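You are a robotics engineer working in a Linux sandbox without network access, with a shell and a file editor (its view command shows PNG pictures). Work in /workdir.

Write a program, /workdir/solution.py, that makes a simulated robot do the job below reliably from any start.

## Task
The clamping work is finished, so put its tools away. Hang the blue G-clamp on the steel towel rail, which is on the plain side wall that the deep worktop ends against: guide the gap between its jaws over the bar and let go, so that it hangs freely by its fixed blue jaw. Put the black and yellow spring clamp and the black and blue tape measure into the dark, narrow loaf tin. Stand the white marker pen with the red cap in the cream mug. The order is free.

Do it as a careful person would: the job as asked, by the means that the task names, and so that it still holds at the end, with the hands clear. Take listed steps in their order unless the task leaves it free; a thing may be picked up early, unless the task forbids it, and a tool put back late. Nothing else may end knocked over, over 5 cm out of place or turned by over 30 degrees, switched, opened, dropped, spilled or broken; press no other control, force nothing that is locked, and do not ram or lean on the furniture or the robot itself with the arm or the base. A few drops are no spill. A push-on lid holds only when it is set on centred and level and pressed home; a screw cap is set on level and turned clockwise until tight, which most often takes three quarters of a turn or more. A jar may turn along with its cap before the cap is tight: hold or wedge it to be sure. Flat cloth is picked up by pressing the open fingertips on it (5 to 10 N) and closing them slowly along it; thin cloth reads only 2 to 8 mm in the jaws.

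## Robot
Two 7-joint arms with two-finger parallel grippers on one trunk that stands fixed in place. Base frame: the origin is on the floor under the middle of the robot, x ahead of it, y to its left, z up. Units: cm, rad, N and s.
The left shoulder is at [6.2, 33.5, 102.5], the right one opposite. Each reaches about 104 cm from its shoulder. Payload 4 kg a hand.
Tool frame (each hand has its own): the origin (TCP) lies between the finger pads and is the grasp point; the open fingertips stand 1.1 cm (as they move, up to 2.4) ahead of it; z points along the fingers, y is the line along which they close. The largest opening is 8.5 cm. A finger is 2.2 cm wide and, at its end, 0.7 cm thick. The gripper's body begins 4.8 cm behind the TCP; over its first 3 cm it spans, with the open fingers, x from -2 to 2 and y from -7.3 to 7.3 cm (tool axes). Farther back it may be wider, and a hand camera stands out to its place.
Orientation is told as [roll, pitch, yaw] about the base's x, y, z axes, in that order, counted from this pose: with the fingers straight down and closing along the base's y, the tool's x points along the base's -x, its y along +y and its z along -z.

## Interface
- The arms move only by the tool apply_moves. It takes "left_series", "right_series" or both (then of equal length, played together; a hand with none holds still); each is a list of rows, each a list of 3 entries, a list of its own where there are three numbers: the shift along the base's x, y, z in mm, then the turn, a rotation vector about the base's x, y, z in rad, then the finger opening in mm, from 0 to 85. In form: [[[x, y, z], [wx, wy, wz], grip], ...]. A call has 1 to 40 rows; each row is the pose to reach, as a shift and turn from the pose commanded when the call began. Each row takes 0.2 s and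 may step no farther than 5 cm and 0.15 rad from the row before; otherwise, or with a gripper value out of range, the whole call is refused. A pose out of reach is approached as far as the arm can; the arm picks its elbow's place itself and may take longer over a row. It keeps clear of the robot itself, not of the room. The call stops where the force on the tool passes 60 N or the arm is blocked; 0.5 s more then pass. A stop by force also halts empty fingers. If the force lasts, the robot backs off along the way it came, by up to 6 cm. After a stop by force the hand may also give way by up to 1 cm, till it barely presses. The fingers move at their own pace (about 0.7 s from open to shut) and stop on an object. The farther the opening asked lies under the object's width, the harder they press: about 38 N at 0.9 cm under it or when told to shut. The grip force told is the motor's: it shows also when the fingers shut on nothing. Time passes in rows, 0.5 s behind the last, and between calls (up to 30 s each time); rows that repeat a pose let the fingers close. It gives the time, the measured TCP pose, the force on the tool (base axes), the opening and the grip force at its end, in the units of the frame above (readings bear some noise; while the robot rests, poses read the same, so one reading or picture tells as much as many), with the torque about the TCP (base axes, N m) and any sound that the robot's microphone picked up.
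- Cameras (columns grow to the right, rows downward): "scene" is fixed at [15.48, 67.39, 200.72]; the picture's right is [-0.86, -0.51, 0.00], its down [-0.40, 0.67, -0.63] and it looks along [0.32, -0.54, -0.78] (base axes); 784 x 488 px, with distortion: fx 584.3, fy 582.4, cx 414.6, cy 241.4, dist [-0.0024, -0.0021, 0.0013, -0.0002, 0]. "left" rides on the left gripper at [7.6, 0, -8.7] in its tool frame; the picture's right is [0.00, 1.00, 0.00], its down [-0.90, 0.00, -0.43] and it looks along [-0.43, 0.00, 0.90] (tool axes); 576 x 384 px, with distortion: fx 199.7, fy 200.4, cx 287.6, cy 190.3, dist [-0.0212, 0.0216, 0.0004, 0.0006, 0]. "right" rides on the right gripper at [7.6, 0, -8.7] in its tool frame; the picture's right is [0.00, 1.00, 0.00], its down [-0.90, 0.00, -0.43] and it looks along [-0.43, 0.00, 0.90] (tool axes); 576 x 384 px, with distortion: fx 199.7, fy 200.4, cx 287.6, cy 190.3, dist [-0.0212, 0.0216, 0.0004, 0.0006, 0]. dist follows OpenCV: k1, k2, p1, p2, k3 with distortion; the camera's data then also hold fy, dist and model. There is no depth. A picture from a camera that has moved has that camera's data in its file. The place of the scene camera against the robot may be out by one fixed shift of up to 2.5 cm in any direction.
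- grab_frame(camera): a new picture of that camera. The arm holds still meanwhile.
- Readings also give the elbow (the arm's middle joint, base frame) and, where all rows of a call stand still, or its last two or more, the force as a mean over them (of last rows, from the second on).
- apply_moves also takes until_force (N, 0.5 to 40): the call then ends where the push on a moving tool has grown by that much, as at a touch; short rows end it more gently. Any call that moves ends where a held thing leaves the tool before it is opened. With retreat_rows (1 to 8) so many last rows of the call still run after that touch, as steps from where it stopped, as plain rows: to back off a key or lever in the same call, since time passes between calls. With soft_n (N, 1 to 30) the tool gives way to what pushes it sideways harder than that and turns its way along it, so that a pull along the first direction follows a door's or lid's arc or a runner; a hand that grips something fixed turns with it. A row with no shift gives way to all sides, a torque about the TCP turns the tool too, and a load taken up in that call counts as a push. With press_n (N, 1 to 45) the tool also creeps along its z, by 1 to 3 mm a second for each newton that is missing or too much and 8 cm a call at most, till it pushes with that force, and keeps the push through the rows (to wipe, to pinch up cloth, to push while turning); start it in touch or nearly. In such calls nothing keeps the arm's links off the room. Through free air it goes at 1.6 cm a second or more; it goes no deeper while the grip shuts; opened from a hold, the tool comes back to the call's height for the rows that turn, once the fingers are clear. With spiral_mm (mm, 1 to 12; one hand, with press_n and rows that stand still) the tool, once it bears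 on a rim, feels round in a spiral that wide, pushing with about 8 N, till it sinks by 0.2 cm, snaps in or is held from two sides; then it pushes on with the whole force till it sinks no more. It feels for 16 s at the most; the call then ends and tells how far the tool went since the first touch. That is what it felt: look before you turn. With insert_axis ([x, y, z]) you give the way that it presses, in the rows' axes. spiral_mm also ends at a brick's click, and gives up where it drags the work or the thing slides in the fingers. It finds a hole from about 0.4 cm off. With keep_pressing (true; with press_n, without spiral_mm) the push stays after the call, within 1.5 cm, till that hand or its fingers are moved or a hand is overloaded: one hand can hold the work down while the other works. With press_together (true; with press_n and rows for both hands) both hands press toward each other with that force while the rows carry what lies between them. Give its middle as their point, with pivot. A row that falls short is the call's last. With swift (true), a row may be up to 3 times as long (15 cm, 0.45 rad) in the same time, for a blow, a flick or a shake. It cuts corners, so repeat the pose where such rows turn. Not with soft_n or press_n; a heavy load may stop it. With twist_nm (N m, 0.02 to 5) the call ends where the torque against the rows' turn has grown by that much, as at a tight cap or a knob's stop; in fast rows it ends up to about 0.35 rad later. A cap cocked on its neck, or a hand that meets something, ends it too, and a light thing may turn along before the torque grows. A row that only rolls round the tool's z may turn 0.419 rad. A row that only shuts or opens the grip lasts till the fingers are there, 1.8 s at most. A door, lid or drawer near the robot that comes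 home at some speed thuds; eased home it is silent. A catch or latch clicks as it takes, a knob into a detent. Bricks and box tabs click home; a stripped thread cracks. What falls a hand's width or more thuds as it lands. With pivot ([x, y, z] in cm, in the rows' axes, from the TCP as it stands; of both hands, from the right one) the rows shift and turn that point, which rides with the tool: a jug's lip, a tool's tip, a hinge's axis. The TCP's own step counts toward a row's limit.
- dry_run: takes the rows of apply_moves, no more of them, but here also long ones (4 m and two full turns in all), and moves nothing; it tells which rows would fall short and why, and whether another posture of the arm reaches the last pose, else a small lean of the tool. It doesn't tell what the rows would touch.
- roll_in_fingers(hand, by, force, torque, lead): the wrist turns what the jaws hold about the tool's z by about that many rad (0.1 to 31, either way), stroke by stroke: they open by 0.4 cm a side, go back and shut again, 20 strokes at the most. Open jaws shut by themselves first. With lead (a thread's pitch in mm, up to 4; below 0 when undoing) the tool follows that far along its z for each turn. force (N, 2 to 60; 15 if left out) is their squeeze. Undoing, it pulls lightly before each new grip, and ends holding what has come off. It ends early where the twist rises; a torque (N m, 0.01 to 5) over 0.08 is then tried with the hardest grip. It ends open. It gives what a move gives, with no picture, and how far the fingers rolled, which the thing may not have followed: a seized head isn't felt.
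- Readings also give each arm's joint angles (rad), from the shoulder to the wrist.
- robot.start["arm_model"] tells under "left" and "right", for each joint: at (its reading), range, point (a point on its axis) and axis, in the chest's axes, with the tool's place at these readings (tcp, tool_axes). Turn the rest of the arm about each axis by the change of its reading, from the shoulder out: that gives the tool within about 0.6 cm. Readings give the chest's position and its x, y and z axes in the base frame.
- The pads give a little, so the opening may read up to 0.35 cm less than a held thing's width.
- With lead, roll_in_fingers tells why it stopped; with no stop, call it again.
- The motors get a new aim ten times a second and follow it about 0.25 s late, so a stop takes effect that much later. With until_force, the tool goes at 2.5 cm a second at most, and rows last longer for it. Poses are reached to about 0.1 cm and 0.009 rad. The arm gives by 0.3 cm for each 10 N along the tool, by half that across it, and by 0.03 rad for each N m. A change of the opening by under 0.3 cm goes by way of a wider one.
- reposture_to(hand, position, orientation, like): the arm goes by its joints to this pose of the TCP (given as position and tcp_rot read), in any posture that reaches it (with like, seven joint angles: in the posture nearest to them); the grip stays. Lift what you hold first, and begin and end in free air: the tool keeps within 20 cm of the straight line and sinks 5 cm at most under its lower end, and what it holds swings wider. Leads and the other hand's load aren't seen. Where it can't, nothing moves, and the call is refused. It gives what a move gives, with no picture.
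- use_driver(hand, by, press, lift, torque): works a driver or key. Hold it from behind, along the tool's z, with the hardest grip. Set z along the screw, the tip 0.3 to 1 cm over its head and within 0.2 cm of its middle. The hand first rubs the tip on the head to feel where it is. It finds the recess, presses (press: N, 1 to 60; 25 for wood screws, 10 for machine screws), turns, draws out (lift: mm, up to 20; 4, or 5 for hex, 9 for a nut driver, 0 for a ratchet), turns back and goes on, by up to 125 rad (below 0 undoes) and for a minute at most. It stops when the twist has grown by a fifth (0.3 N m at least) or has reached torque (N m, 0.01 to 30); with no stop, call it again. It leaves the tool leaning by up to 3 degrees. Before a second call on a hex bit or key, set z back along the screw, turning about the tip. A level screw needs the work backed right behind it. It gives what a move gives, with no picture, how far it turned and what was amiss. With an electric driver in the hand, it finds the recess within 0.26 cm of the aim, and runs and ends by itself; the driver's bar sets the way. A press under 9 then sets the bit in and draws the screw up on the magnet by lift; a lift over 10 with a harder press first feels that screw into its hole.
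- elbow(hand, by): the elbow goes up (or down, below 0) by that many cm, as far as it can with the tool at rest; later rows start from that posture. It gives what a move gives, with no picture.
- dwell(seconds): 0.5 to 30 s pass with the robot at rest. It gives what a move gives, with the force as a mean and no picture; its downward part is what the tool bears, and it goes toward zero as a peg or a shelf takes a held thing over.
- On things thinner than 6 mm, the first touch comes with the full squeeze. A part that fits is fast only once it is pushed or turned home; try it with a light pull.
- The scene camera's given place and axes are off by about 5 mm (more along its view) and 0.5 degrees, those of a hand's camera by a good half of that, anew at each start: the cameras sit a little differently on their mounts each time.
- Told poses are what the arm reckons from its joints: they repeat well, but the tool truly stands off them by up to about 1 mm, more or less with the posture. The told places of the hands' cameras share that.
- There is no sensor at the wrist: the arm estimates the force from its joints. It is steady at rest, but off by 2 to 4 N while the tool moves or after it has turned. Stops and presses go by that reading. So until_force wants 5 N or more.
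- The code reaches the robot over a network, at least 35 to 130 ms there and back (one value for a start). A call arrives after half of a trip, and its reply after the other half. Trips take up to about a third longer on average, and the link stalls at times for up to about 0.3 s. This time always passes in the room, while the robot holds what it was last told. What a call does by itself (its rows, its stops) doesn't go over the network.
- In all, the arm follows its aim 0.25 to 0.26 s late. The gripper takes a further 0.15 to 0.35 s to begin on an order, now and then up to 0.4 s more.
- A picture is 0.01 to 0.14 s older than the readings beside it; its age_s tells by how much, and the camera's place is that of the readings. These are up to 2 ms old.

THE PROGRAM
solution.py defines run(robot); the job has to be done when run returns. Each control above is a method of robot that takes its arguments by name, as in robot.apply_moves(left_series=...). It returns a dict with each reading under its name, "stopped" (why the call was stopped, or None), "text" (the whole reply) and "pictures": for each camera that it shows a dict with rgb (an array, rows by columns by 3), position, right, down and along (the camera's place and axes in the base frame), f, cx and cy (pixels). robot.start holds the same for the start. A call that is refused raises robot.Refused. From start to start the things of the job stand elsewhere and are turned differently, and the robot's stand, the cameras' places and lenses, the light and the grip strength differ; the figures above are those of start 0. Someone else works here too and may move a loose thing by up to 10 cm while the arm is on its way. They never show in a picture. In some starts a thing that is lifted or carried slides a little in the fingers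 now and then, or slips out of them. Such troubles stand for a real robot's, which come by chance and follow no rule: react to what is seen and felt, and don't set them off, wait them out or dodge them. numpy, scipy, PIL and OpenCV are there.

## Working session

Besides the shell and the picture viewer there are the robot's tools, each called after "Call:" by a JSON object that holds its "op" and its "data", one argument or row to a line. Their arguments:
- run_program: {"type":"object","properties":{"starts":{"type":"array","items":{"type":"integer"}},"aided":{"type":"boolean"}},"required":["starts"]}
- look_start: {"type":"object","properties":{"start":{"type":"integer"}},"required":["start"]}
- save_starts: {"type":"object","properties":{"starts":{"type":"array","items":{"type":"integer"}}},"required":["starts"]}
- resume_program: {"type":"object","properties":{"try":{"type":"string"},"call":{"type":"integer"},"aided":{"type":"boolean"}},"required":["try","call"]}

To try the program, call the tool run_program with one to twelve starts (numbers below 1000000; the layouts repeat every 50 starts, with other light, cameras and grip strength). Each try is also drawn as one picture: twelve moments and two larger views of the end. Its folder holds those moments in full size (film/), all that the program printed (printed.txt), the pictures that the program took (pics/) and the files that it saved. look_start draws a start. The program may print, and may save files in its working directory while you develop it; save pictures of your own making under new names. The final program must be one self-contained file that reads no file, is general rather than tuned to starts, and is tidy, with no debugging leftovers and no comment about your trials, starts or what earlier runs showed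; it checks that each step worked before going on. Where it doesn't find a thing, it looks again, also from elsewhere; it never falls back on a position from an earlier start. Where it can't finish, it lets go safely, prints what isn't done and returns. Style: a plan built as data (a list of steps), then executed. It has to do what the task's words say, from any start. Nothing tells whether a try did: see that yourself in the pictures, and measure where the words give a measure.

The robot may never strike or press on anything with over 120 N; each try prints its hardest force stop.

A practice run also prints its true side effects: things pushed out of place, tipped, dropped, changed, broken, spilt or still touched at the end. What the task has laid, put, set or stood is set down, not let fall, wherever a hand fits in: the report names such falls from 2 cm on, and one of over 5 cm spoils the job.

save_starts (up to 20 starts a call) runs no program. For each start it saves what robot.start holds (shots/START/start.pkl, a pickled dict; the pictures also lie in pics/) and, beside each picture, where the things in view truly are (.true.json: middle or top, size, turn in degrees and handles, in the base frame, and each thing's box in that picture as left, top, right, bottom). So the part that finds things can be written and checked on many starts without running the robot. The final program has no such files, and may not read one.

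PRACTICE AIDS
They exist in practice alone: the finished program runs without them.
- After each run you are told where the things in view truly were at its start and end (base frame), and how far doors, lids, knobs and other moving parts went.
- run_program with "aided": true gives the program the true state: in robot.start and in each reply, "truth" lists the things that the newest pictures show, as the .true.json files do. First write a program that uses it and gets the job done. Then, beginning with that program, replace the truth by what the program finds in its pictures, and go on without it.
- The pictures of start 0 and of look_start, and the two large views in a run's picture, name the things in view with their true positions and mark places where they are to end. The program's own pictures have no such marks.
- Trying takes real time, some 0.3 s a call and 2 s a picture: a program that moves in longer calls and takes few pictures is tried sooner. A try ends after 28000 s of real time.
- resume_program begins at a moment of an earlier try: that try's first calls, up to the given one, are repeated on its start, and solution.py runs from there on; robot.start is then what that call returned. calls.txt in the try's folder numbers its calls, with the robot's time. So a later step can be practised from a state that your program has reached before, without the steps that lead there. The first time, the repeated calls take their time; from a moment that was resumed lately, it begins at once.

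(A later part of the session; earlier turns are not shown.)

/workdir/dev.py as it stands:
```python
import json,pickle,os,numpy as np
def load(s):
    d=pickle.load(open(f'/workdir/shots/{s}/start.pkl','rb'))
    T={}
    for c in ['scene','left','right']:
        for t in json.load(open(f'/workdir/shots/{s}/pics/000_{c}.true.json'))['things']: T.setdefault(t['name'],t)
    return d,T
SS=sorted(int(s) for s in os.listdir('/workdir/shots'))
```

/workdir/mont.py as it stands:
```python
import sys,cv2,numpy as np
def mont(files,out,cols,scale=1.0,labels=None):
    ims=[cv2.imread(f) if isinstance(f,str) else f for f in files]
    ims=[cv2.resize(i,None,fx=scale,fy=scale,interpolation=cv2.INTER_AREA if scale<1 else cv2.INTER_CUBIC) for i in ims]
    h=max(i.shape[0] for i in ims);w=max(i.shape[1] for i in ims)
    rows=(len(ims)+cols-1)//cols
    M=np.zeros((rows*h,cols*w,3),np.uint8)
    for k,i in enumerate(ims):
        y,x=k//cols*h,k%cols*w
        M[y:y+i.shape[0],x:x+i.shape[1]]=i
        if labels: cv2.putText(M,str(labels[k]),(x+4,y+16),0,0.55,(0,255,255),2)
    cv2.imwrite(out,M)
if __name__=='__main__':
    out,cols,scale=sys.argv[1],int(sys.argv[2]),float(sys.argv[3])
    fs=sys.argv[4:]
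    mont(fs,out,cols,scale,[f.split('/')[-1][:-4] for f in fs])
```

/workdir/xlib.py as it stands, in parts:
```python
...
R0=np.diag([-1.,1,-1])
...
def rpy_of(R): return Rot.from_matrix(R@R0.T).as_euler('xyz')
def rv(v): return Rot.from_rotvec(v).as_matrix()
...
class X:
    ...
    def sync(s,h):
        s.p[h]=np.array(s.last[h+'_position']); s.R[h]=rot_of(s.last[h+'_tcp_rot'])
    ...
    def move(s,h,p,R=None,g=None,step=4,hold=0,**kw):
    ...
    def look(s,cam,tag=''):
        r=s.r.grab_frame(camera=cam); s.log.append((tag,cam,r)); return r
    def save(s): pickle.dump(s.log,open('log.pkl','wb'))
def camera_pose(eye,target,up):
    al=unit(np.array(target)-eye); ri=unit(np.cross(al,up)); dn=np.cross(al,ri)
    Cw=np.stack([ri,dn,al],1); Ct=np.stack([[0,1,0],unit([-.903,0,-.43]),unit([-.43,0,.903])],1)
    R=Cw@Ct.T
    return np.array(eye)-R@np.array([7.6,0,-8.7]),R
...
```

```bash
cd /workdir; ls runs/003_start29 runs/003_start29/*/; cut -c1-900 runs/003_start29/printed.txt | tail -n +2; head -20 runs/003_start29/calls.txt | cut -c1-200; python3 mont.py view/a.png 3 0.9 $(ls runs/003_start29/pics/*.png | head -12)
```

```text
runs/003_start29:
calls.txt
film
film.png
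log.pkl
pics
printed.txt
solution.py

runs/003_start29/film/:
00_0s.png
01_5s.png
02_5s.png
03_11s.png
04_17s.png
05_23s.png
06_23s.png
07_29s.png
08_34s.png
09_37s.png
10_37s.png
11_37s.png

runs/003_start29/pics/:
000_left.json
000_left.png
000_right.json
000_right.png
000_scene.json
000_scene.png
002_right.json
002_right.png
004_right.json
004_right.png
006_right.json
006_right.png
009_right.json
009_right.png
011_right.json
011_right.png
014_right.json
014_right.png
017_right.json
017_right.png
022_left.json
022_left.png
024_left.json
024_left.png
026_left.json
026_left.png
028_left.json
028_left.png
031_left.json
031_left.png
033_left.json
033_left.png
035_left.json
035_left.png
038_left.json
038_left.png
040_left.json
040_left.png
042_left.json
042_left.png
048_right.json
048_right.png
050_right.json
050_right.png
052_right.json
052_right.png
053_scene.json
053_scene.png
right move [ 62.3 -17.4 109.3] err 0.09 None [0.061, 0.792, -0.714, 0.641, 0.497, 1.819, 2.665] [35.69, -31.9, 132.29] 8.51 [0.0, 0.0, 0.6] t 1.8
right move [ 62.3 -17.4  99.3] err 0.03 None [-0.024, 0.801, -0.716, 0.984, 0.492, 1.503, 2.587] [35.91, -34.51, 132.0] 8.51 [0.6, 0.6, 0.5] t 3.0
right move [ 59.3 -17.4  95.3] err 0.10 None [-0.073, 0.761, -0.724, 1.213, 0.489, 1.337, 2.522] [34.59, -35.79, 133.2] 8.51 [0.8, -0.5, 0.6] t 4.2
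right move [ 60.3 -23.4  95.3] err 0.04 None [-0.19, 0.757, -0.731, 1.227, 0.487, 1.332, 2.63] [33.91, -39.1, 133.4] 8.51 [-0.2, 2.0, -0.1] t 5.2
right move [ 60.3 -11.4  95.3] err 0.07 None [0.075, 0.827, -0.698, 1.068, 0.503, 1.403, 2.457] [36.61, -31.38, 131.3] 8.51 [0.7, -0.3, 0.5] t 6.5
dict_keys(['stopped', 'text', 'taken', 'truth', 'pictures']) taken
right move [ 60.3 -11.4 110.3] err 0.02 None [0.183, 0.787, -0.691, 0.604, 0.485, 1.843, 2.571] [35.2, -28.3, 132.49] 8.51 [0.1, -0.8, 1.0] t 7.9
right move [ 60.3   4.9 109.3] err 6.47 None [0.494, 0.993, -0.599, 0.117, 0.56, 2.051, 2.574] [37.19, -17.01, 125.81] 8.51 [0.2, -1.4, 0.3] t 9.3
time_s: 9.3
left_position: [35.88, 11.49, 117.68]
left_tcp_rot: [0.0, 0.0, 0.002]
left_ft_force: [-1.1, 0.0, -2.6]
left_ft_torque: [-0.33, -0.36, 0.15]
left_gripper_width: 8.51
left_gripper_force: 0.0
left_joint angles: [0.597, 0.136, -0.03, 1.292, 0.003, 1.714, 2.515]
left_elbow: [11.02, 30.2, 144.2]
right_position: [60.23, -1.56, 109.67]
right_tcp_rot: [0.0, 0.0, 0.0]
right_ft_force: [0.2, -1.4, 0.3]
right_ft_torque: [0.05, 0.05, 0.17]
right_gripper_width: 8.51
right_gripper_force: 0.0
right_joint angles: [0.494, 0.993, -0.599, 0.117, 0.56, 2.051, 2.574]
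right_elbow: [37.19, -17.01, 125.81]
right hand out of reach, approached as far as the arm can: row 4 (row 4: joint 6 at its end (1 is at the shoulder); short by 3.1 cm and 0.0 rad)
right joints allow a turn about the tool's z of: [5.585, -0.524]
chest position: [0.02, 0.0, 102.48]
chest axes: [[1.0, 0.0001, 0.0], [-0.0001, 1.0, 0.0], [0.0, 0.0, 1.0]]
right move [ 58.3   4.9 102.3] err 0.09 None [0.508, 0.979, -0.62, 0.445, 0.518, 1.785, 2.372] [36.61, -16.71, 126.31] 8.51 [-0.2, -0.7, 0.7] t 10.6
right move [ 58.3   4.9 112.3] err 5.68 None [0.613, 1.061, -0.572, 0.061, 0.553, 2.028, 2.492] [36.29, -12.49, 123.31] 8.51 [0.9, 0.6, 0.2] t 11.9
time_s: 11.9
left_position: [35.88, 11.48, 117.68]
left_tcp_rot: [0.0, 0.0, 0.0]
left_ft_force: [0.2, 0.5, -2.4]
left_ft_torque: [-0.28, -0.28, 0.03]
left_gripper_width: 8.51
left_gripper_force: 0.0
left_joint angles: [0.597, 0.136, -0.03, 1.292, 0.003, 1.714, 2.515]
left_elbow: [11.02, 30.2, 144.2]
right_position: [58.27, 4.9, 106.62]
right_tcp_rot: [0.002, 0.0, 0.0]
right_ft_force: [0.9, 0.6, 0.2]
right_ft_torque: [-0.29, 0.13, -0.05]
right_gripper_width: 8.51
right_gripper_force: 0.1
right_joint angles: [0.613, 1.061, -0.572, 0.061, 0.553, 2.028, 2.492]
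right_elbow: [36.29, -12.49, 123.31]
right hand out of reach, approached as far as the arm can: row 2 (row 2: joint 4, 6 at its end (1 is at the shoulder); short by 2.4 cm and 0.0 rad)
right joints allow a turn about the tool's z of: [5.411, -0.524]
chest position: [0.02, 0.0, 102.48]
chest axes: [[1.0, 0.0, 0.0], [0.0, 1.0, 0.0], [0.0, 0.0, 1.0]]
right move [ 35 -25 120] err 0.07 None [-0.424, 0.0, -0.681, 1.367, -0.002, 1.773, 2.885] [5.4, -33.48, 144.6] 8.51 [1.4, 1.1, 0.1] t 15.3
left move [ 56.9  19.  116.3] err 0.07 None [0.279, 0.574, 0.042, 0.691, -0.026, 1.878, 2.889] [28.2, 27.2, 137.81] 8.51 [-1.7, 1.1, -1.4] t 17.0
left move [ 55.9  19.  103.3] err 0.05 None [0.3, 0.515, 0.051, 1.211, -0.024, 1.417, 2.889] [26.01, 27.4, 139.1] 8.51 [-0.3, -0.3, -0.5] t 18.4
left move [ 55.9  26.  103.3] err 0.13 None [0.183, 0.478, 0.079, 1.274, -0.04, 1.391, 3.037] [25.21, 30.0, 139.82] 8.51 [0.8, -1.1, -1.5] t 19.5
left move [ 71.6  15.  116.3] err 8.42 None [0.234, 0.923, 0.07, 0.157, -0.063, 2.058, 2.92] [38.81, 25.69, 127.8] 8.51 [-1.7, -0.6, -0.3] t 21.7
time_s: 21.7
left_position: [65.86, 19.03, 111.64]
left_tcp_rot: [0.0, -0.004, 0.0]
left_ft_force: [-1.7, -0.6, -0.3]
left_ft_torque: [-0.04, -0.46, 0.18]
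left_gripper_width: 8.51
left_gripper_force: 0.2
left_joint angles: [0.234, 0.923, 0.07, 0.157, -0.063, 2.058, 2.92]
left_elbow: [38.81, 25.69, 127.8]
left hand out of reach, approached as far as the arm can: row 4 (row 4: joint 6 at its end (1 is at the shoulder); short by 0.7 cm and 0.0 rad)
right_position: [35.02, -24.93, 119.98]
right_tcp_rot: [0.002, 0.001, 0.0]
right_ft_force: [1.6, 0.3, 0.9]
right_ft_torque: [-0.08, 0.09, -0.01]
right_gripper_width: 8.51
right_gripper_force: 0.1
right_joint angles: [-0.422, 0.002, -0.682, 1.365, 0.0, 1.775, 2.883]
right_elbow: [5.4, -33.48, 144.6]
left joints allow a turn about the tool's z of: [0.175, -5.934]
chest position: [0.02, 0.0, 102.48]
chest axes: [[1.0, 0.0, 0.0], [0.0, 1.0, 0.0], [0.0, 0.0, 1.0]]
left move [ 63.6  15.  109.3] err 0.05 None [0.298, 0.791, -0.017, 0.52, 0.017, 1.829, 2.834] [34.7, 24.68, 132.1] 8.51 [-0.6, -0.3, -2.1] t 22.8
left move [ 65.4  41.5 116.3] err 6.95 None [-0.122, 0.857, -0.684, 0.281, 0.571, 2.054, 3.063] [37.19, 37.5, 130.29] 8.51 [0.5, 0.2, -2.4] t 25.2
time_s: 25.2
left_position: [64.82, 34.84, 114.39]
left_tcp_rot: [0.0, -0.004, 0.002]
left_ft_force: [0.5, 0.2, -2.4]
left_ft_torque: [-0.02, -0.14, 0.14]
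left_gripper_width: 8.51
left_gripper_force: 0.1
left_joint angles: [-0.122, 0.857, -0.684, 0.281, 0.571, 2.054, 3.063]
left_elbow: [37.19, 37.5, 130.29]
left hand out of reach, approached as far as the arm can: row 6 (row 6: joint 6, 7 at its end (1 is at the shoulder); short by 3.0 cm and 0.0 rad)
right_position: [35.02, -24.91, 119.99]
right_tcp_rot: [0.002, 0.001, 0.0]
right_ft_force: [1.3, -1.0, 2.1]
right_ft_torque: [-0.01, 0.14, -0.04]
right_gripper_width: 8.51
right_gripper_force: 0.1
right_joint angles: [-0.422, 0.002, -0.682, 1.365, 0.0, 1.775, 2.883]
right_elbow: [5.39, -33.49, 144.6]
left joints allow a turn about the tool's z of: [0.0, -6.109]
chest position: [0.02, 0.0, 102.48]
chest axes: [[1.0, 0.0001, 0.0], [-0.0001, 1.0, 0.0], [0.0, 0.0, 1.0]]
left move [ 63.4  41.5 104.3] err 0.08 None [-0.426, 0.773, -0.74, 0.871, 0.492, 1.634, 3.025] [32.2, 45.69, 132.89] 8.51 [-0.9, 0.2, -1.3] t 26.8
left move [ 70.9  52.5 116.3] err 11.31 None [-0.398, 1.035, -1.569, 0.419, 1.332, 2.051, 3.06] [38.59, 48.0, 124.5] 8.51 [-0.3, 1.1, -0.8] t 28.6
time_s: 28.6
left_position: [66.17, 45.57, 108.71]
left_tcp_rot: [-0.002, -0.004, 0.002]
left_ft_force: [-0.3, 1.1, -0.8]
left_ft_torque: [-0.29, -0.29, 0.07]
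left_gripper_width: 8.51
left_gripper_force: 0.1
left_joint angles: [-0.398, 1.035, -1.569, 0.419, 1.332, 2.051, 3.06]
left_elbow: [38.59, 48.0, 124.5]
left hand out of reach, approached as far as the arm can: row 2 (row 2: joint 6, 7 at its end (1 is at the shoulder); short by 0.5 cm and 0.0 rad)
right_position: [35.02, -24.92, 119.98]
right_tcp_rot: [0.002, 0.001, 0.0]
right_ft_force: [1.9, -0.2, 1.5]
right_ft_torque: [-0.17, 0.3, 0.02]
right_gripper_width: 8.51
right_gripper_force: 0.0
right_joint angles: [-0.422, 0.002, -0.681, 1.365, 0.0, 1.775, 2.883]
right_elbow: [5.39, -33.49, 144.6]
left joints allow a turn about the tool's z of: [0.0, -6.109]
chest position: [0.02, 0.0, 102.48]
chest axes: [[1.0, 0.0, 0.0], [0.0, 1.0, 0.0], [0.0, 0.0, 1.0]]
left move [ 68.9  52.5 106.3] err 6.93 None [-0.414, 1.049, -1.613, 0.429, 1.374, 2.047, 3.063] [38.58, 48.59, 124.0] 8.51 [0.6, 0.8, -0.9] t 29.5
time_s: 29.5
left_position: [66.34, 46.4, 108.38]
left_tcp_rot: [0.0, -0.011, 0.003]
left_ft_force: [0.6, 0.8, -0.9]
left_ft_torque: [-0.12, -0.08, 0.1]
left_gripper_width: 8.51
left_gripper_force: 0.1
left_joint angles: [-0.414, 1.049, -1.613, 0.429, 1.374, 2.047, 3.063]
left_elbow: [38.58, 48.59, 124.0]
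left hand out of reach, approached as far as the arm can: row 1 (row 1: joint 6, 7 at its end (1 is at the shoulder); short by 3.0 cm and 0.0 rad)
right_position: [35.02, -24.92, 119.98]
right_tcp_rot: [0.002, 0.001, 0.0]
right_ft_force: [2.0, -0.2, 1.3]
right_ft_torque: [-0.19, 0.32, 0.2]
right_gripper_width: 8.51
right_gripper_force: 0.0
right_joint angles: [-0.422, 0.002, -0.681, 1.365, 0.0, 1.775, 2.883]
right_elbow: [5.39, -33.49, 144.6]
left joints allow a turn about the tool's z of: [0.0, -6.109]
chest position: [0.02, 0.0, 102.48]
chest axes: [[1.0, 0.0, 0.0], [0.0, 1.0, 0.0], [0.0, 0.0, 1.0]]
left move [ 56.9  52.5 111.3] err 0.11 None [-0.768, 0.956, -1.672, 0.81, 1.157, 2.044, 2.964] [29.61, 57.49, 127.3] 8.51 [0.8, 1.2, -1.7] t 30.7
{'stopped': None, 'text': 'right hand would fall short: row 1 (row 1: joint 6 at its end (1 is at the shoulder); short by 57.0 cm and 0.0 rad; no clear posture reaches the last pose from here)', 'right hand would fall short': 'row 1 (row 1: joint 6 at its end (1 is at the shoulder); short by 57.0 cm and 0.0 rad; no clear posture reaches the last pose from here)', 'truth': [{'name': 'spring clamp', 'centre': [52.7, 4.9, 91.2], 'size': [15.2, 4.3, 2.3], 'yaw': -90.0, 'tilt': 2, 'foot_top_z': [89.9, 92.6], 'handles': [[50.5, 8.5, 91.1]]}, {'name': 'loaf tin', 'centre': [64.0, 15.0, 93.5], 'size': [25.0, 13.0, 7.0], 'yaw': -90.0, 'tilt': 0, 'foot_top_z': [90.0, 97.0]}, {'name': 'tape measure', 'centre': [49.3, 19.0, 93.3], 'size': [7.2, 3.2, 6.7], 'yaw': -90.0, 'tilt': 1, 'foot_top_z': [90.0, 96.7]}, {'name': 'marker pen', 'centre': [57.8, 41.5, 90.9], 'size': [13.5, 2.0, 1.8], 'yaw': 177.0,
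{'stopped': None, 'text': 'right hand would fall short: row 1 (row 1: joint 6, 7 at its end (1 is at the shoulder); short by 0.2 cm and 0.401 rad; another posture of the arm reaches the last pose)', 'right hand would fall short': 'row 1 (row 1: joint 6, 7 at its end (1 is at the shoulder); short by 0.2 cm and 0.401 rad; another posture of the arm reaches the last pose)', 'truth': [{'name': 'spring clamp', 'centre': [52.7, 4.9, 91.2], 'size': [15.2, 4.3, 2.3], 'yaw': -90.0, 'tilt': 2, 'foot_top_z': [89.9, 92.6], 'handles': [[50.5, 8.5, 91.1]]}, {'name': 'loaf tin', 'centre': [64.0, 15.0, 93.5], 'size': [25.0, 13.0, 7.0], 'yaw': -90.0, 'tilt': 0, 'foot_top_z': [90.0, 97.0]}, {'name': 'tape measure', 'centre': [49.3, 19.0, 93.3], 'size': [7.2, 3.2, 6.7], 'yaw': -90.0, 'tilt': 1, 'foot_top_z': [90.0, 96.7]}, {'name': 'marker pen', 'centre': [57.8, 41.5, 90.9], 'size': [13.5, 2.0, 1.8], 'yaw'
{'stopped': None, 'text': 'every row is in reach', 'every row is in reach': '', 'truth': [{'name': 'spring clamp', 'centre': [52.7, 4.9, 91.2], 'size': [15.2, 4.3, 2.3], 'yaw': -90.0, 'tilt': 2, 'foot_top_z': [89.9, 92.6], 'handles': [[50.5, 8.5, 91.1]]}, {'name': 'loaf tin', 'centre': [64.0, 15.0, 93.5], 'size': [25.0, 13.0, 7.0], 'yaw': -90.0, 'tilt': 0, 'foot_top_z': [90.0, 97.0]}, {'name': 'tape measure', 'centre': [49.3, 19.0, 93.3], 'size': [7.2, 3.2, 6.7], 'yaw': -90.0, 'tilt': 1, 'foot_top_z': [90.0, 96.7]}, {'name': 'marker pen', 'centre': [57.8, 41.5, 90.9], 'size': [13.5, 2.0, 1.8], 'yaw': 177.0, 'tilt': 0, 'foot_top_z': [90.0, 91.8]}, {'name': 'g clamp', 'centre': [54.7, -17.4, 91.3], 'size': [19.4, 9.9, 2.7], 'yaw': 79.0, 'tilt': 0, 'foot_top_z': [90.0, 92.7], 'handles': [[51.4, -14.3, 91.0]]}, {'name': 'towel rail', 'top': [10.0, -62.5, 110.7], 'size': [1.6, 34.0], 'yaw': -
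right move [ 10.  -45.8 124. ] err 0.05 None [-0.892, -0.663, -0.134, 1.705, 0.271, 1.728, 2.436] [-10.69, -13.08, 135.59] 8.51 [-0.8, -1.9, 1.2] t 34.2
right move [ 20.  -52.8 118. ] err 0.12 None [-0.963, -0.426, -0.29, 1.838, 0.269, 1.4, 2.25] [-4.49, -18.9, 140.72] 8.51 [-1.1, -1.2, 3.6] t 35.7
right move [ 20.  -60.8 124. ] err 0.03 None [-0.941, -0.269, -0.108, 1.573, 0.297, 1.461, 2.431] [-1.12, -24.19, 143.0] 8.51 [-0.4, 0.3, 3.0] t 36.9
1 1.8 s apply_moves
2 1.9 s grab_frame
3 3.0 s apply_moves
4 3.1 s grab_frame
5 4.2 s apply_moves
6 4.3 s grab_frame
7 5.2 s apply_moves
8 5.3 s grab_frame
9 6.5 s apply_moves
10 6.5 s grab_frame
11 7.9 s apply_moves
12 9.3 s apply_moves
13 9.4 s grab_frame
14 10.6 s apply_moves
15 10.7 s grab_frame
16 11.9 s apply_moves
17 15.3 s apply_moves
18 17.0 s apply_moves
19 17.1 s grab_frame
20 18.4 s apply_moves
```

View /workdir/view/a.png

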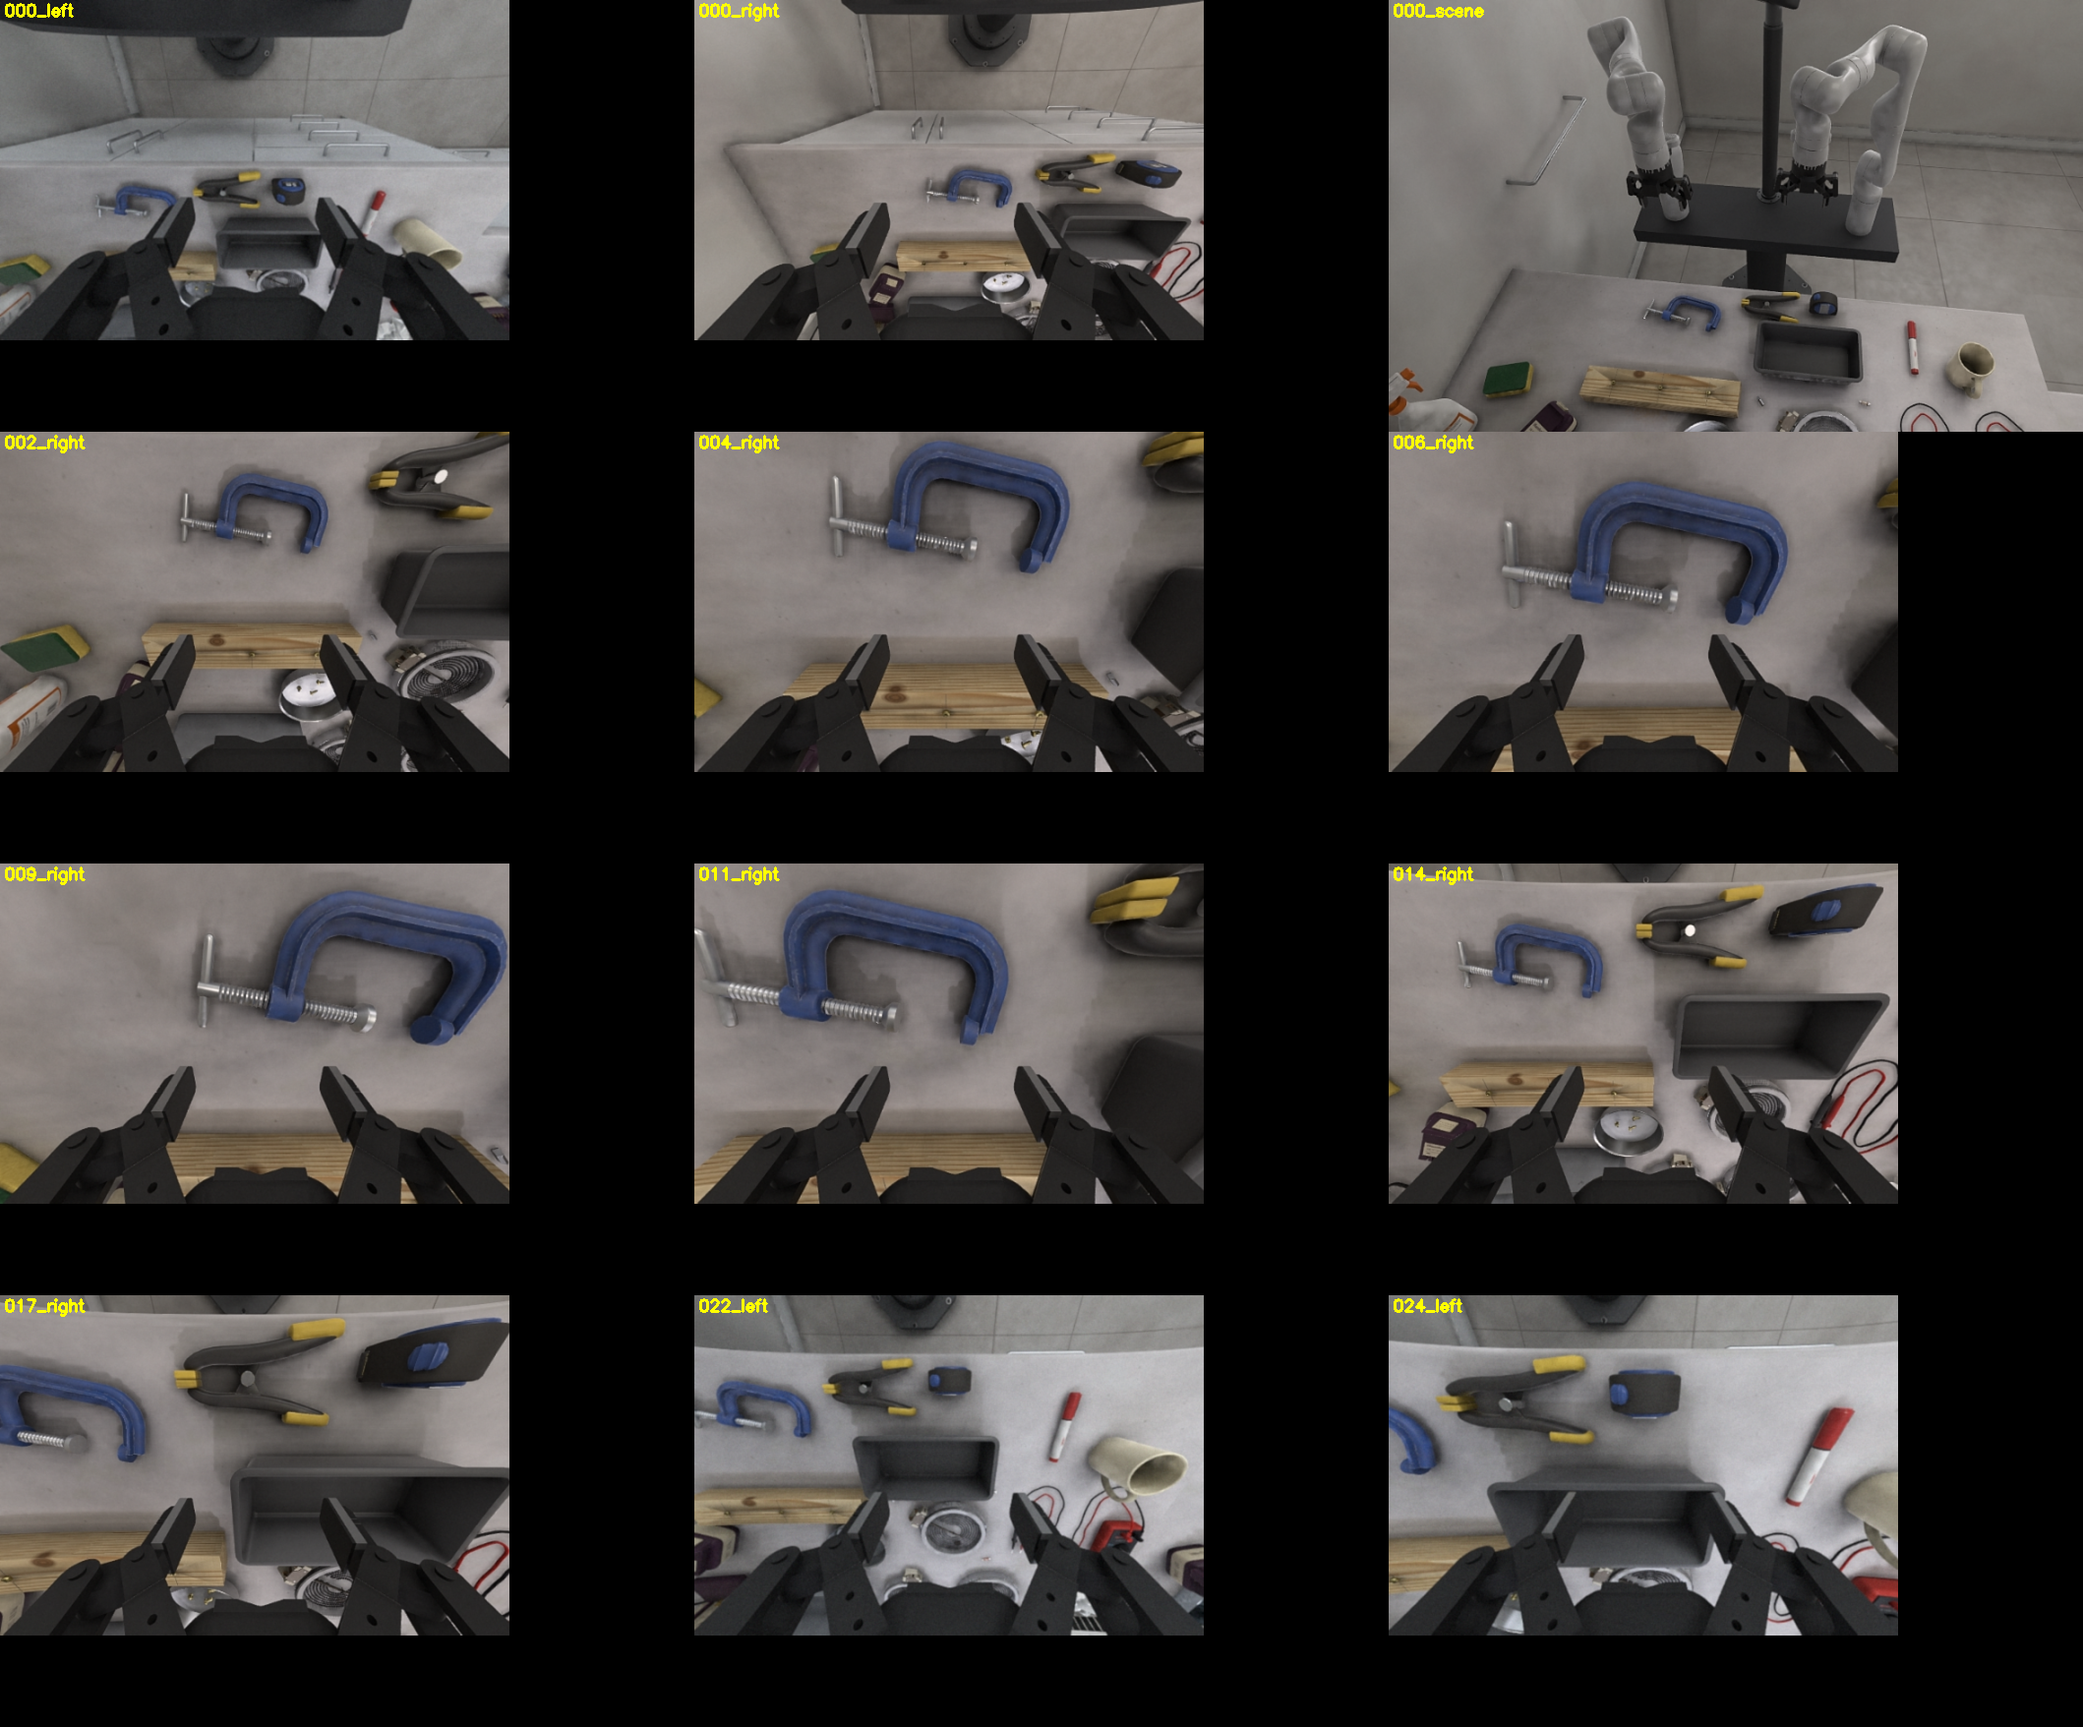

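```bash
cd /workdir; cat >> dev.py <<'E'
import cv2
def proj(c,P):
    P=np.asarray(P,float); d=P-c['position']
    z=d@c['along']; x=d@c['right']/z; y=d@c['down']/z
    k1,k2,p1,p2,k3=c['dist']; r=x*x+y*y; s=1+k1*r+k2*r*r+k3*r**3
    return np.stack([c['f']*(x*s+2*p1*x*y+p2*(r+2*x*x))+c['cx'],c['fy']*(y*s+p1*(r+2*y*y)+2*p2*x*y)+c['cy']],-1)
def ortho(c,o,ex,ey,xr,yr,ppc=35,grid=True):
    xs=np.arange(xr[0],xr[1],1/ppc); ys=np.arange(yr[1],yr[0],-1/ppc)
    P=np.array(o)+xs[None,:,None]*np.array(ex)+ys[:,None,None]*np.array(ey)
    uv=proj(c,P).astype(np.float32)
    im=cv2.remap(c['rgb'][...,::-1].copy(),uv[...,0],uv[...,1],cv2.INTER_CUBIC)
    im=np.clip(im*1.35,0,255).astype(np.uint8)
    if grid:
        for x in range(int(np.ceil(xr[0])),int(xr[1])+1):
            for y in range(int(np.ceil(yr[0])),int(yr[1])+1):
                cv2.circle(im,(int((x-xr[0])*ppc),int((yr[1]-y)*ppc)),2 if x%5==0 and y%5==0 else 1,(0,0,255) if x*y==0 else (0,255,0),-1)
    return im
def fr(t,z):
    a=np.radians(t['yaw']); c=t.get('centre',t.get('top'))
    return [c[0],c[1],z],[np.cos(a),np.sin(a),0],[-np.sin(a),np.cos(a),0]
E
python3 -c "
from dev import *; from mont import mont
L=pickle.load(open('runs/003_start29/log.pkl','rb')); d,T=load(29)
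P=[r['pictures'][c] for _,c,r in L]
for i,(t,c,r) in enumerate(L): print(i,t,np.round(P[i]['position'],1))
mont([ortho(P[i],*fr(T['g clamp'],91.2),(-11,11),(-6,6)) for i in (1,2,3,4)]+[ortho(P[i],*fr(T['spring clamp'],91.2),(-11,11),(-5,7)) for i in (6,8)],'view/a.png',2)
"
```

```text
0 g clamp [ 54.7 -17.3 117.8]
1 g clamp [ 54.7 -17.4 107.9]
2 g clamp [ 51.7 -17.5 104. ]
3 g clamp [ 52.7 -23.4 103.9]
4 g clamp [ 52.8 -11.4 103.9]
5 spring clamp [ 52.6  -1.6 118.3]
6 spring clamp [ 50.7   5.  110.9]
7 tape measure [ 49.4  19.1 125. ]
8 tape measure [ 48.3  19.  112. ]
9 tape measure [ 48.3  26.  112. ]
10 loaf tin [ 58.3  19.  120.4]
11 loaf tin [ 56.   14.9 118. ]
12 marker pen [ 57.2  34.8 123.1]
13 marker pen [ 55.8  41.5 113.1]
14 mug [ 58.6  45.6 117.4]
15 mug [ 58.7  46.4 117. ]
16 mug [ 49.3  52.4 120. ]
17 rail [ 10.  -35.  127.9]
18 rail [ 20.1 -41.9 121.8]
19 rail [ 20.  -50.  127.9]
20  [106.6   7.2 196.3]
```

View /workdir/view/a.png

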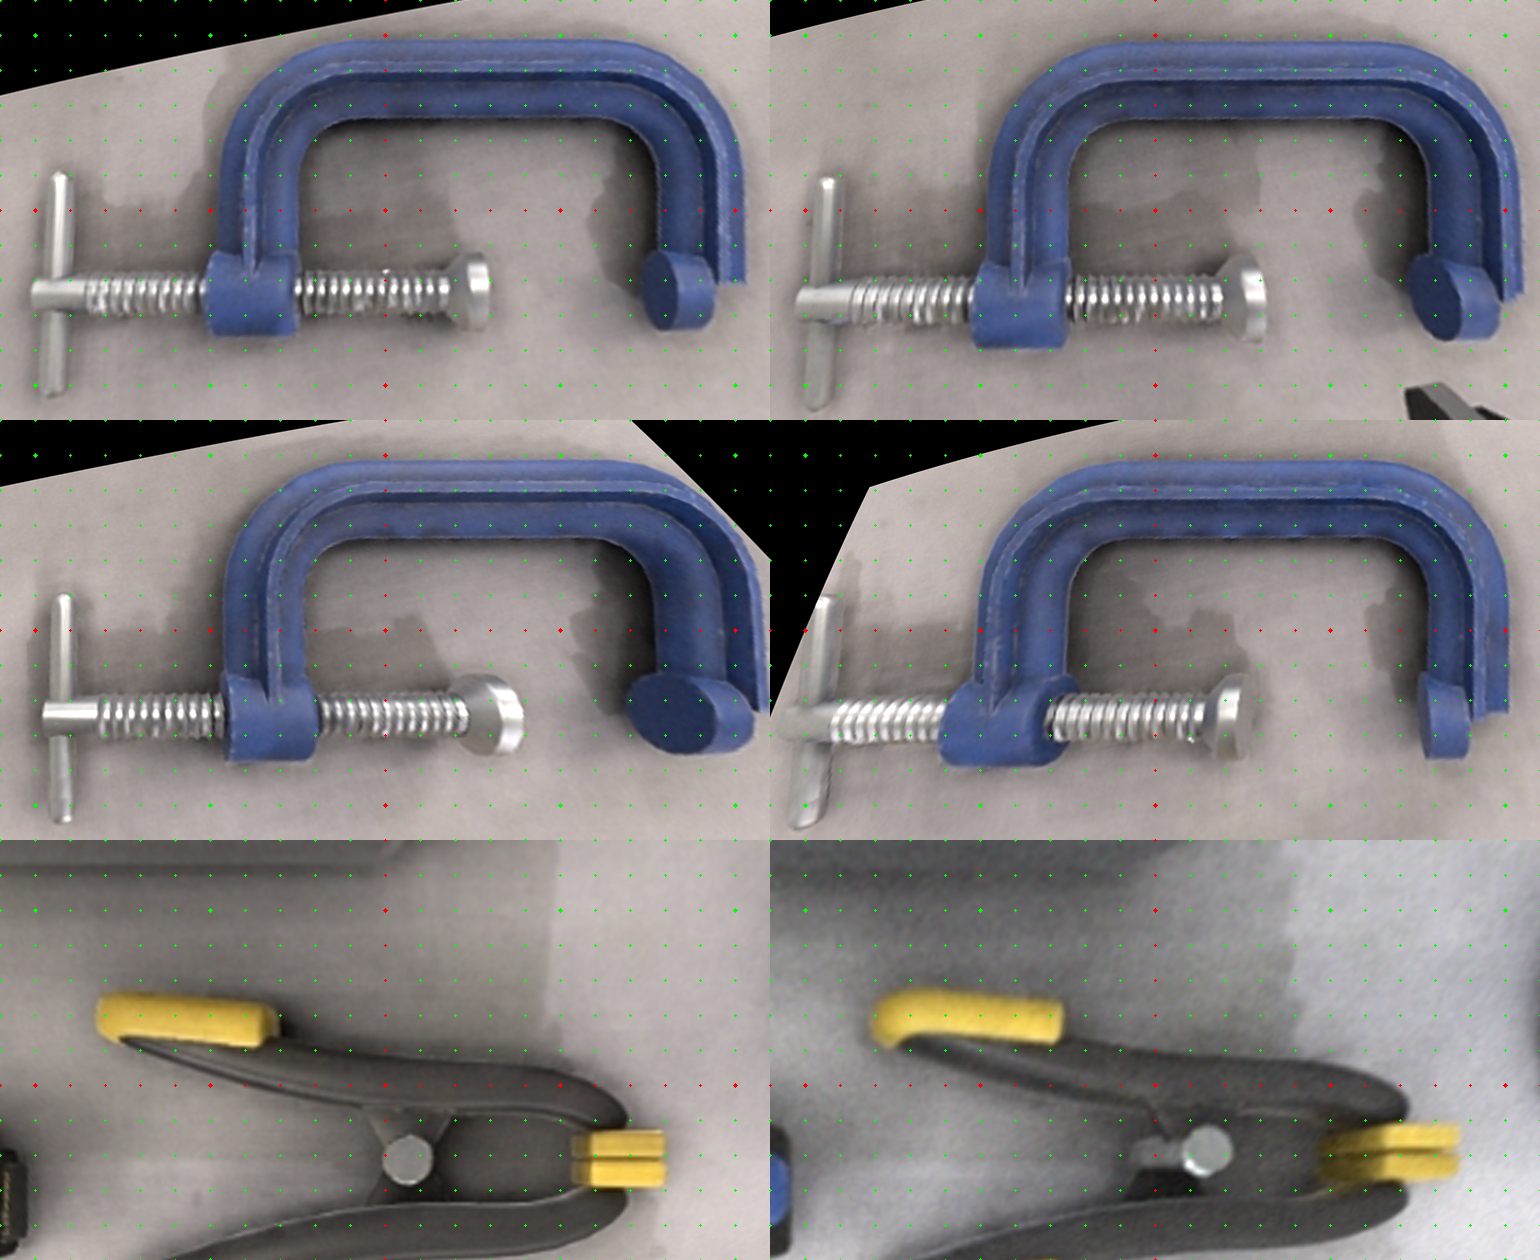

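```bash
cd /workdir; python3 -c "
from dev import *; from mont import mont
L=pickle.load(open('runs/003_start29/log.pkl','rb')); d,T=load(29)
P=[r['pictures'][c] for _,c,r in L]
rail=lambda i:ortho(P[i],[10,-62.5,109.9],[1,0,0],[0,1,0],(-22,22),(-10,4),17.5)
mont([rail(17),rail(19),P[17]['rgb'][...,::-1],P[18]['rgb'][...,::-1]],'view/a.png',2)
ims=[ortho(P[10],*fr(T['loaf tin'],97),(-15,15),(-8,8),24),ortho(P[10],*fr(T['loaf tin'],90.3),(-15,15),(-8,8),24),
ortho(P[13],*fr(T['marker pen'],90.9),(-10,10),(-5,5),36),ortho(P[15],*fr(T['mug'],99.5),(-10,10),(-5,5),36),
ortho(P[8],*fr(T['tape measure'],96),(-10,10),(-5,5),36),ortho(P[6],*fr(T['spring clamp'],91.2),(-11,11),(-8,4),32)]
mont(ims,'view/b.png',2)
"
```

```text
(no output)
```

View /workdir/view/a.png

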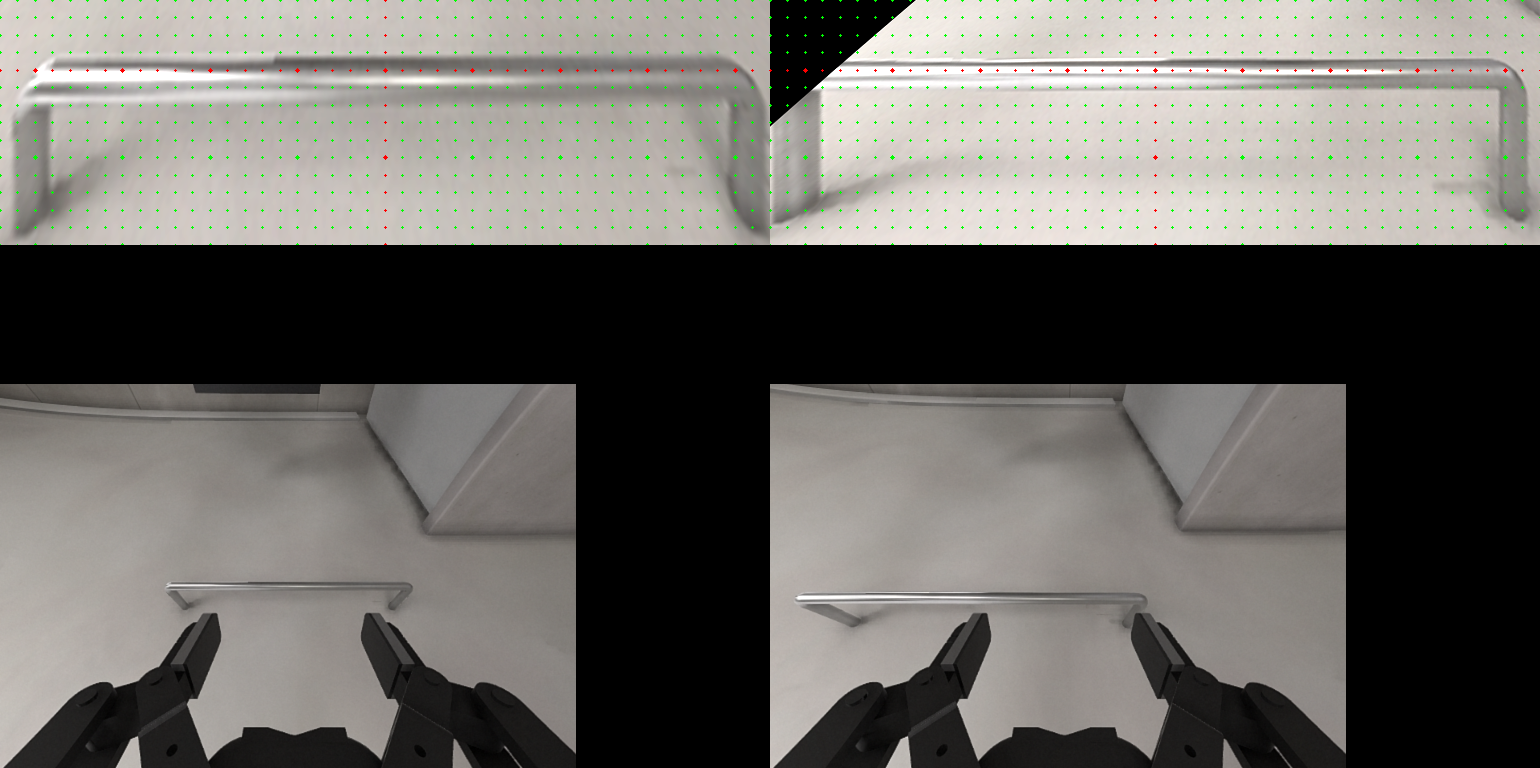

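View /workdir/view/b.png

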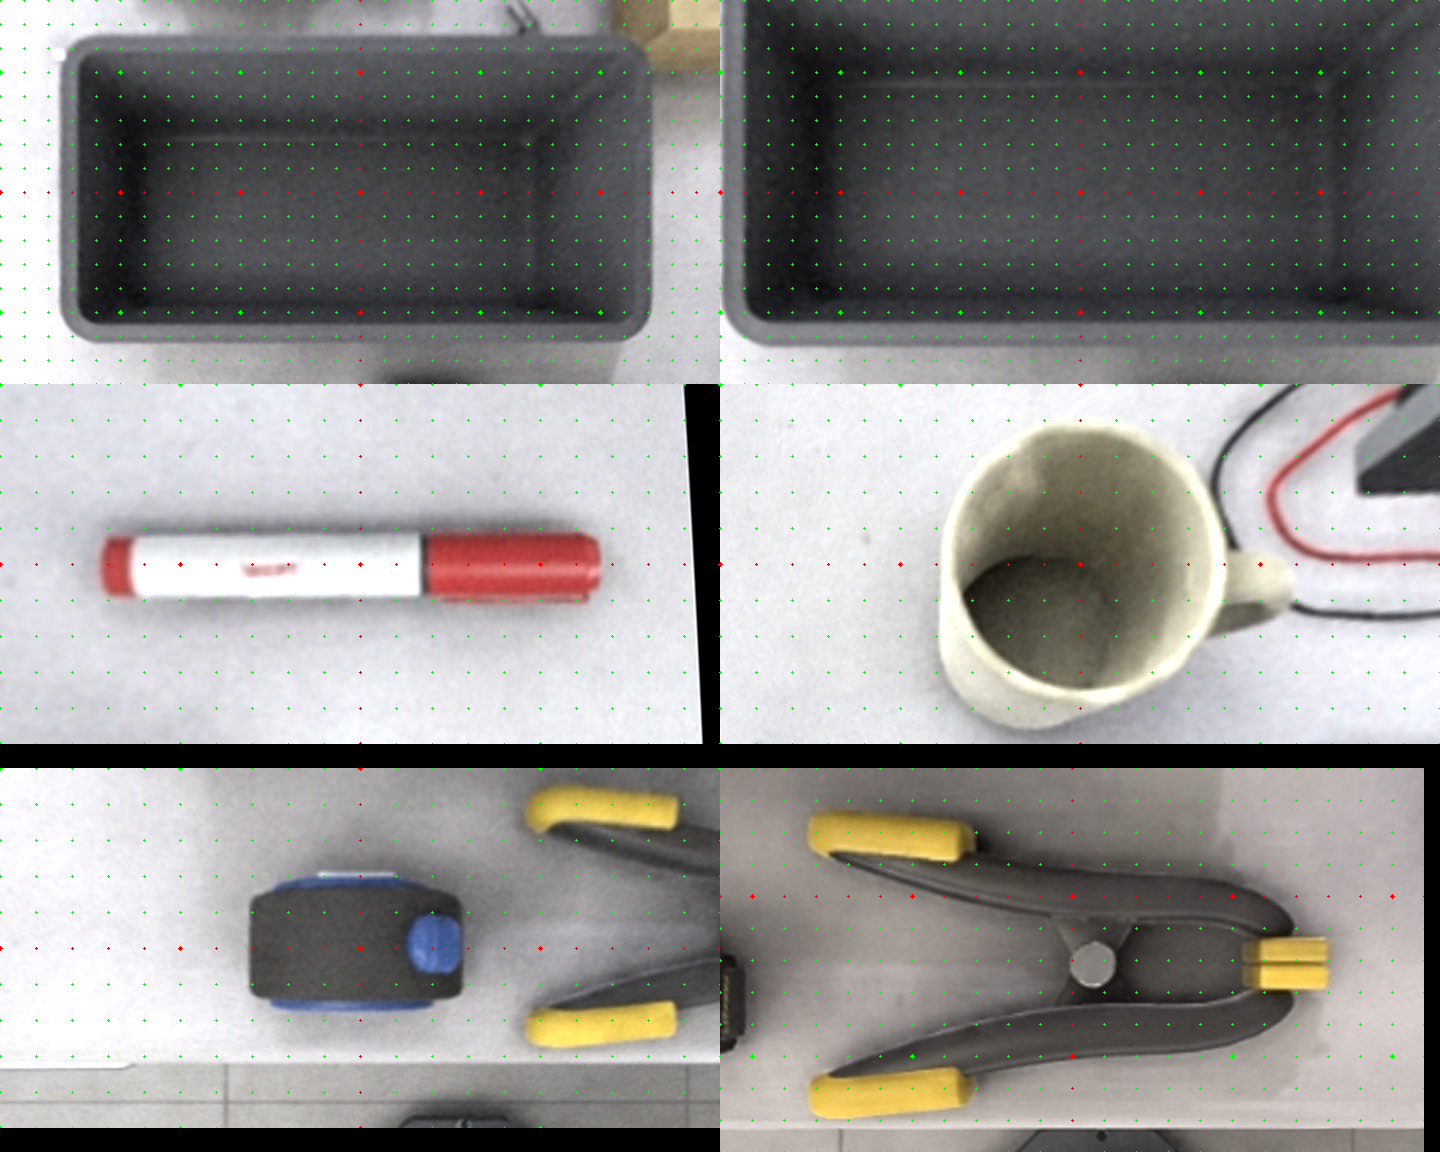

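```bash
cd /workdir; cat >> dev.py <<'E'
def ray(c,u,v): return c['along']+c['right']*(u-c['cx'])/c['f']+c['down']*(v-c['cy'])/c['fy']
def onz(c,u,v,z):
    d=ray(c,u,v); return c['position']+d*(z-c['position'][2])/d[2]
def onx(c,u,v,x):
    d=ray(c,u,v); return c['position']+d*(x-c['position'][0])/d[0]
E
python3 -c "
from dev import *
from scipy.spatial.transform import Rotation as Rot
np.set_printoptions(precision=2,suppress=True)
d,T=load(3); c=d['pictures']['scene']
for u,v in [(252,242),(536,274),(536,214),(400,208)]: print(onz(c,u,v,74))
d,T=load(4); c=d['pictures']['scene']
for u,v in [(286,216),(298,280),(606,220),(440,200)]: print(onz(c,u,v,74))
print('edge',onz(c,125,408,90),onz(c,755,272,90))
d,T=load(24); c=d['pictures']['scene']
for u,v in [(488,12),(556,15),(548,55),(490,28),(527,60)]: print('head',onx(c,u,v,0))
print('edge',onz(c,182,244,90),onz(c,633,441,90))
for h in ['left','right']:
    m=d['arm_model'][h]; P=np.array(m['point']+[m['tcp']]); A=np.array(m['axis']); R=np.array(m['tool_axes']).T
    for i in range(7):
        r=Rot.from_rotvec(-A[i]*m['at'][i]).as_matrix()
        P[i+1:]=(P[i+1:]-P[i])@r.T+P[i]; A[i+1:]=A[i+1:]@r.T; R=r@R
    print(P,A,R)
"
cat > e2.py <<'E'
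def run(robot):
    x=X(robot)
    def rep(h,p,R,like=None):
        kw={} if like is None else dict(like=like)
        try:
            r=robot.reposture_to(hand=h,position=list(map(float,p)),orientation=rpy_of(R).tolist(),**kw)
        except robot.Refused as e:
            print('REFUSED',e); return
        x.last=r; x.sync(h); x.p[h]=np.array(p,float); x.R[h]=R
        print('rep',r['time_s'],r['stopped'],r[h+'_position'],r[h+'_tcp_rot'],r[h+'_joint angles'],r[h+'_elbow'])
        return r
    r=rep('right',[42,-14,120],R0); print(r['text'])
    p,R=camera_pose(np.array([42,16,127.]),[42,-14,127],[0,0,-1])
    print(p,R)
    rep('left',p+[0,0,0],R)
    x.look('left','side')
    rep('right',[42,-14,120],rv([0,0,-np.pi/2])@R0)
    for g in (85,56,17):
        x.move('right',x.p['right'],g=g,hold=1)
        x.look('left','front%d'%g); x.look('right','own%d'%g)
    x.look('scene')
    rep('right',[42,-14,120],rv([0,0,np.pi/2])@R0)
    x.look('left','back')
    q=list(x.last['right_joint angles']); q[2]+=.6; q[0]+=.6
    rep('right',[42,-14,120],rv([0,0,np.pi/2])@R0,q)
    x.move('right',x.p['right']+[0,0,-8])
    x.move('right',x.p['right']+[0,0,8])
    x.move('right',x.p['right'],hold=10)
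    x.save()
E
cat xlib.py e2.py > solution.py
```

```text
[ 16.93 -45.8   74.  ]
[16.63 46.48 74.  ]
[-8.55 46.6  74.  ]
[-4.69 -0.05 74.  ]
[ -7.16 -46.88  74.  ]
[ 17.24 -45.91  74.  ]
[17.55 45.43 74.  ]
[-2.36 -0.3  74.  ]
edge [ 51.98 -81.09  90.  ] [53.17 61.24 90.  ]
head [  0.   -19.63 147.84]
head [  0.    14.07 164.26]
head [  0.    14.19 154.6 ]
head [  0.   -17.28 144.34]
head [  0.     5.37 147.96]
edge [100.25 -14.4   90.  ] [-1.2  84.05 90.  ]
[[  6.    33.   -12.84]
 [  6.    33.54   0.  ]
 [  6.    34.18  21.03]
 [  6.    33.54  42.07]
 [  6.    32.9   62.92]
 [  6.    32.88  73.51]
 [  6.    32.86  90.25]
 [  6.    32.86 104.46]] [[ 0.  0. -1.]
 [ 0.  1.  0.]
 [ 0.  0.  1.]
 [-0.  1. -0.]
 [-0.  0.  1.]
 [-0.  1.  0.]
 [ 0. -0.  1.]] [[-1.  0.  0.]
 [-0. -1. -0.]
 [ 0. -0.  1.]]
[[  6.   -33.   -12.84]
 [  6.   -33.54   0.  ]
 [  6.   -34.17  21.04]
 [  6.01 -33.54  42.08]
 [  6.01 -32.9   62.92]
 [  6.02 -32.88  73.51]
 [  6.02 -32.87  90.25]
 [  6.01 -32.87 104.46]] [[ 0.  0.  1.]
 [-0.  1.  0.]
 [-0. -0. -1.]
 [ 0.  1. -0.]
 [-0. -0. -1.]
 [ 0.  1. -0.]
 [ 0.  0. -1.]] [[-1.  0. -0.]
 [-0. -1. -0.]
 [-0. -0.  1.]]
```

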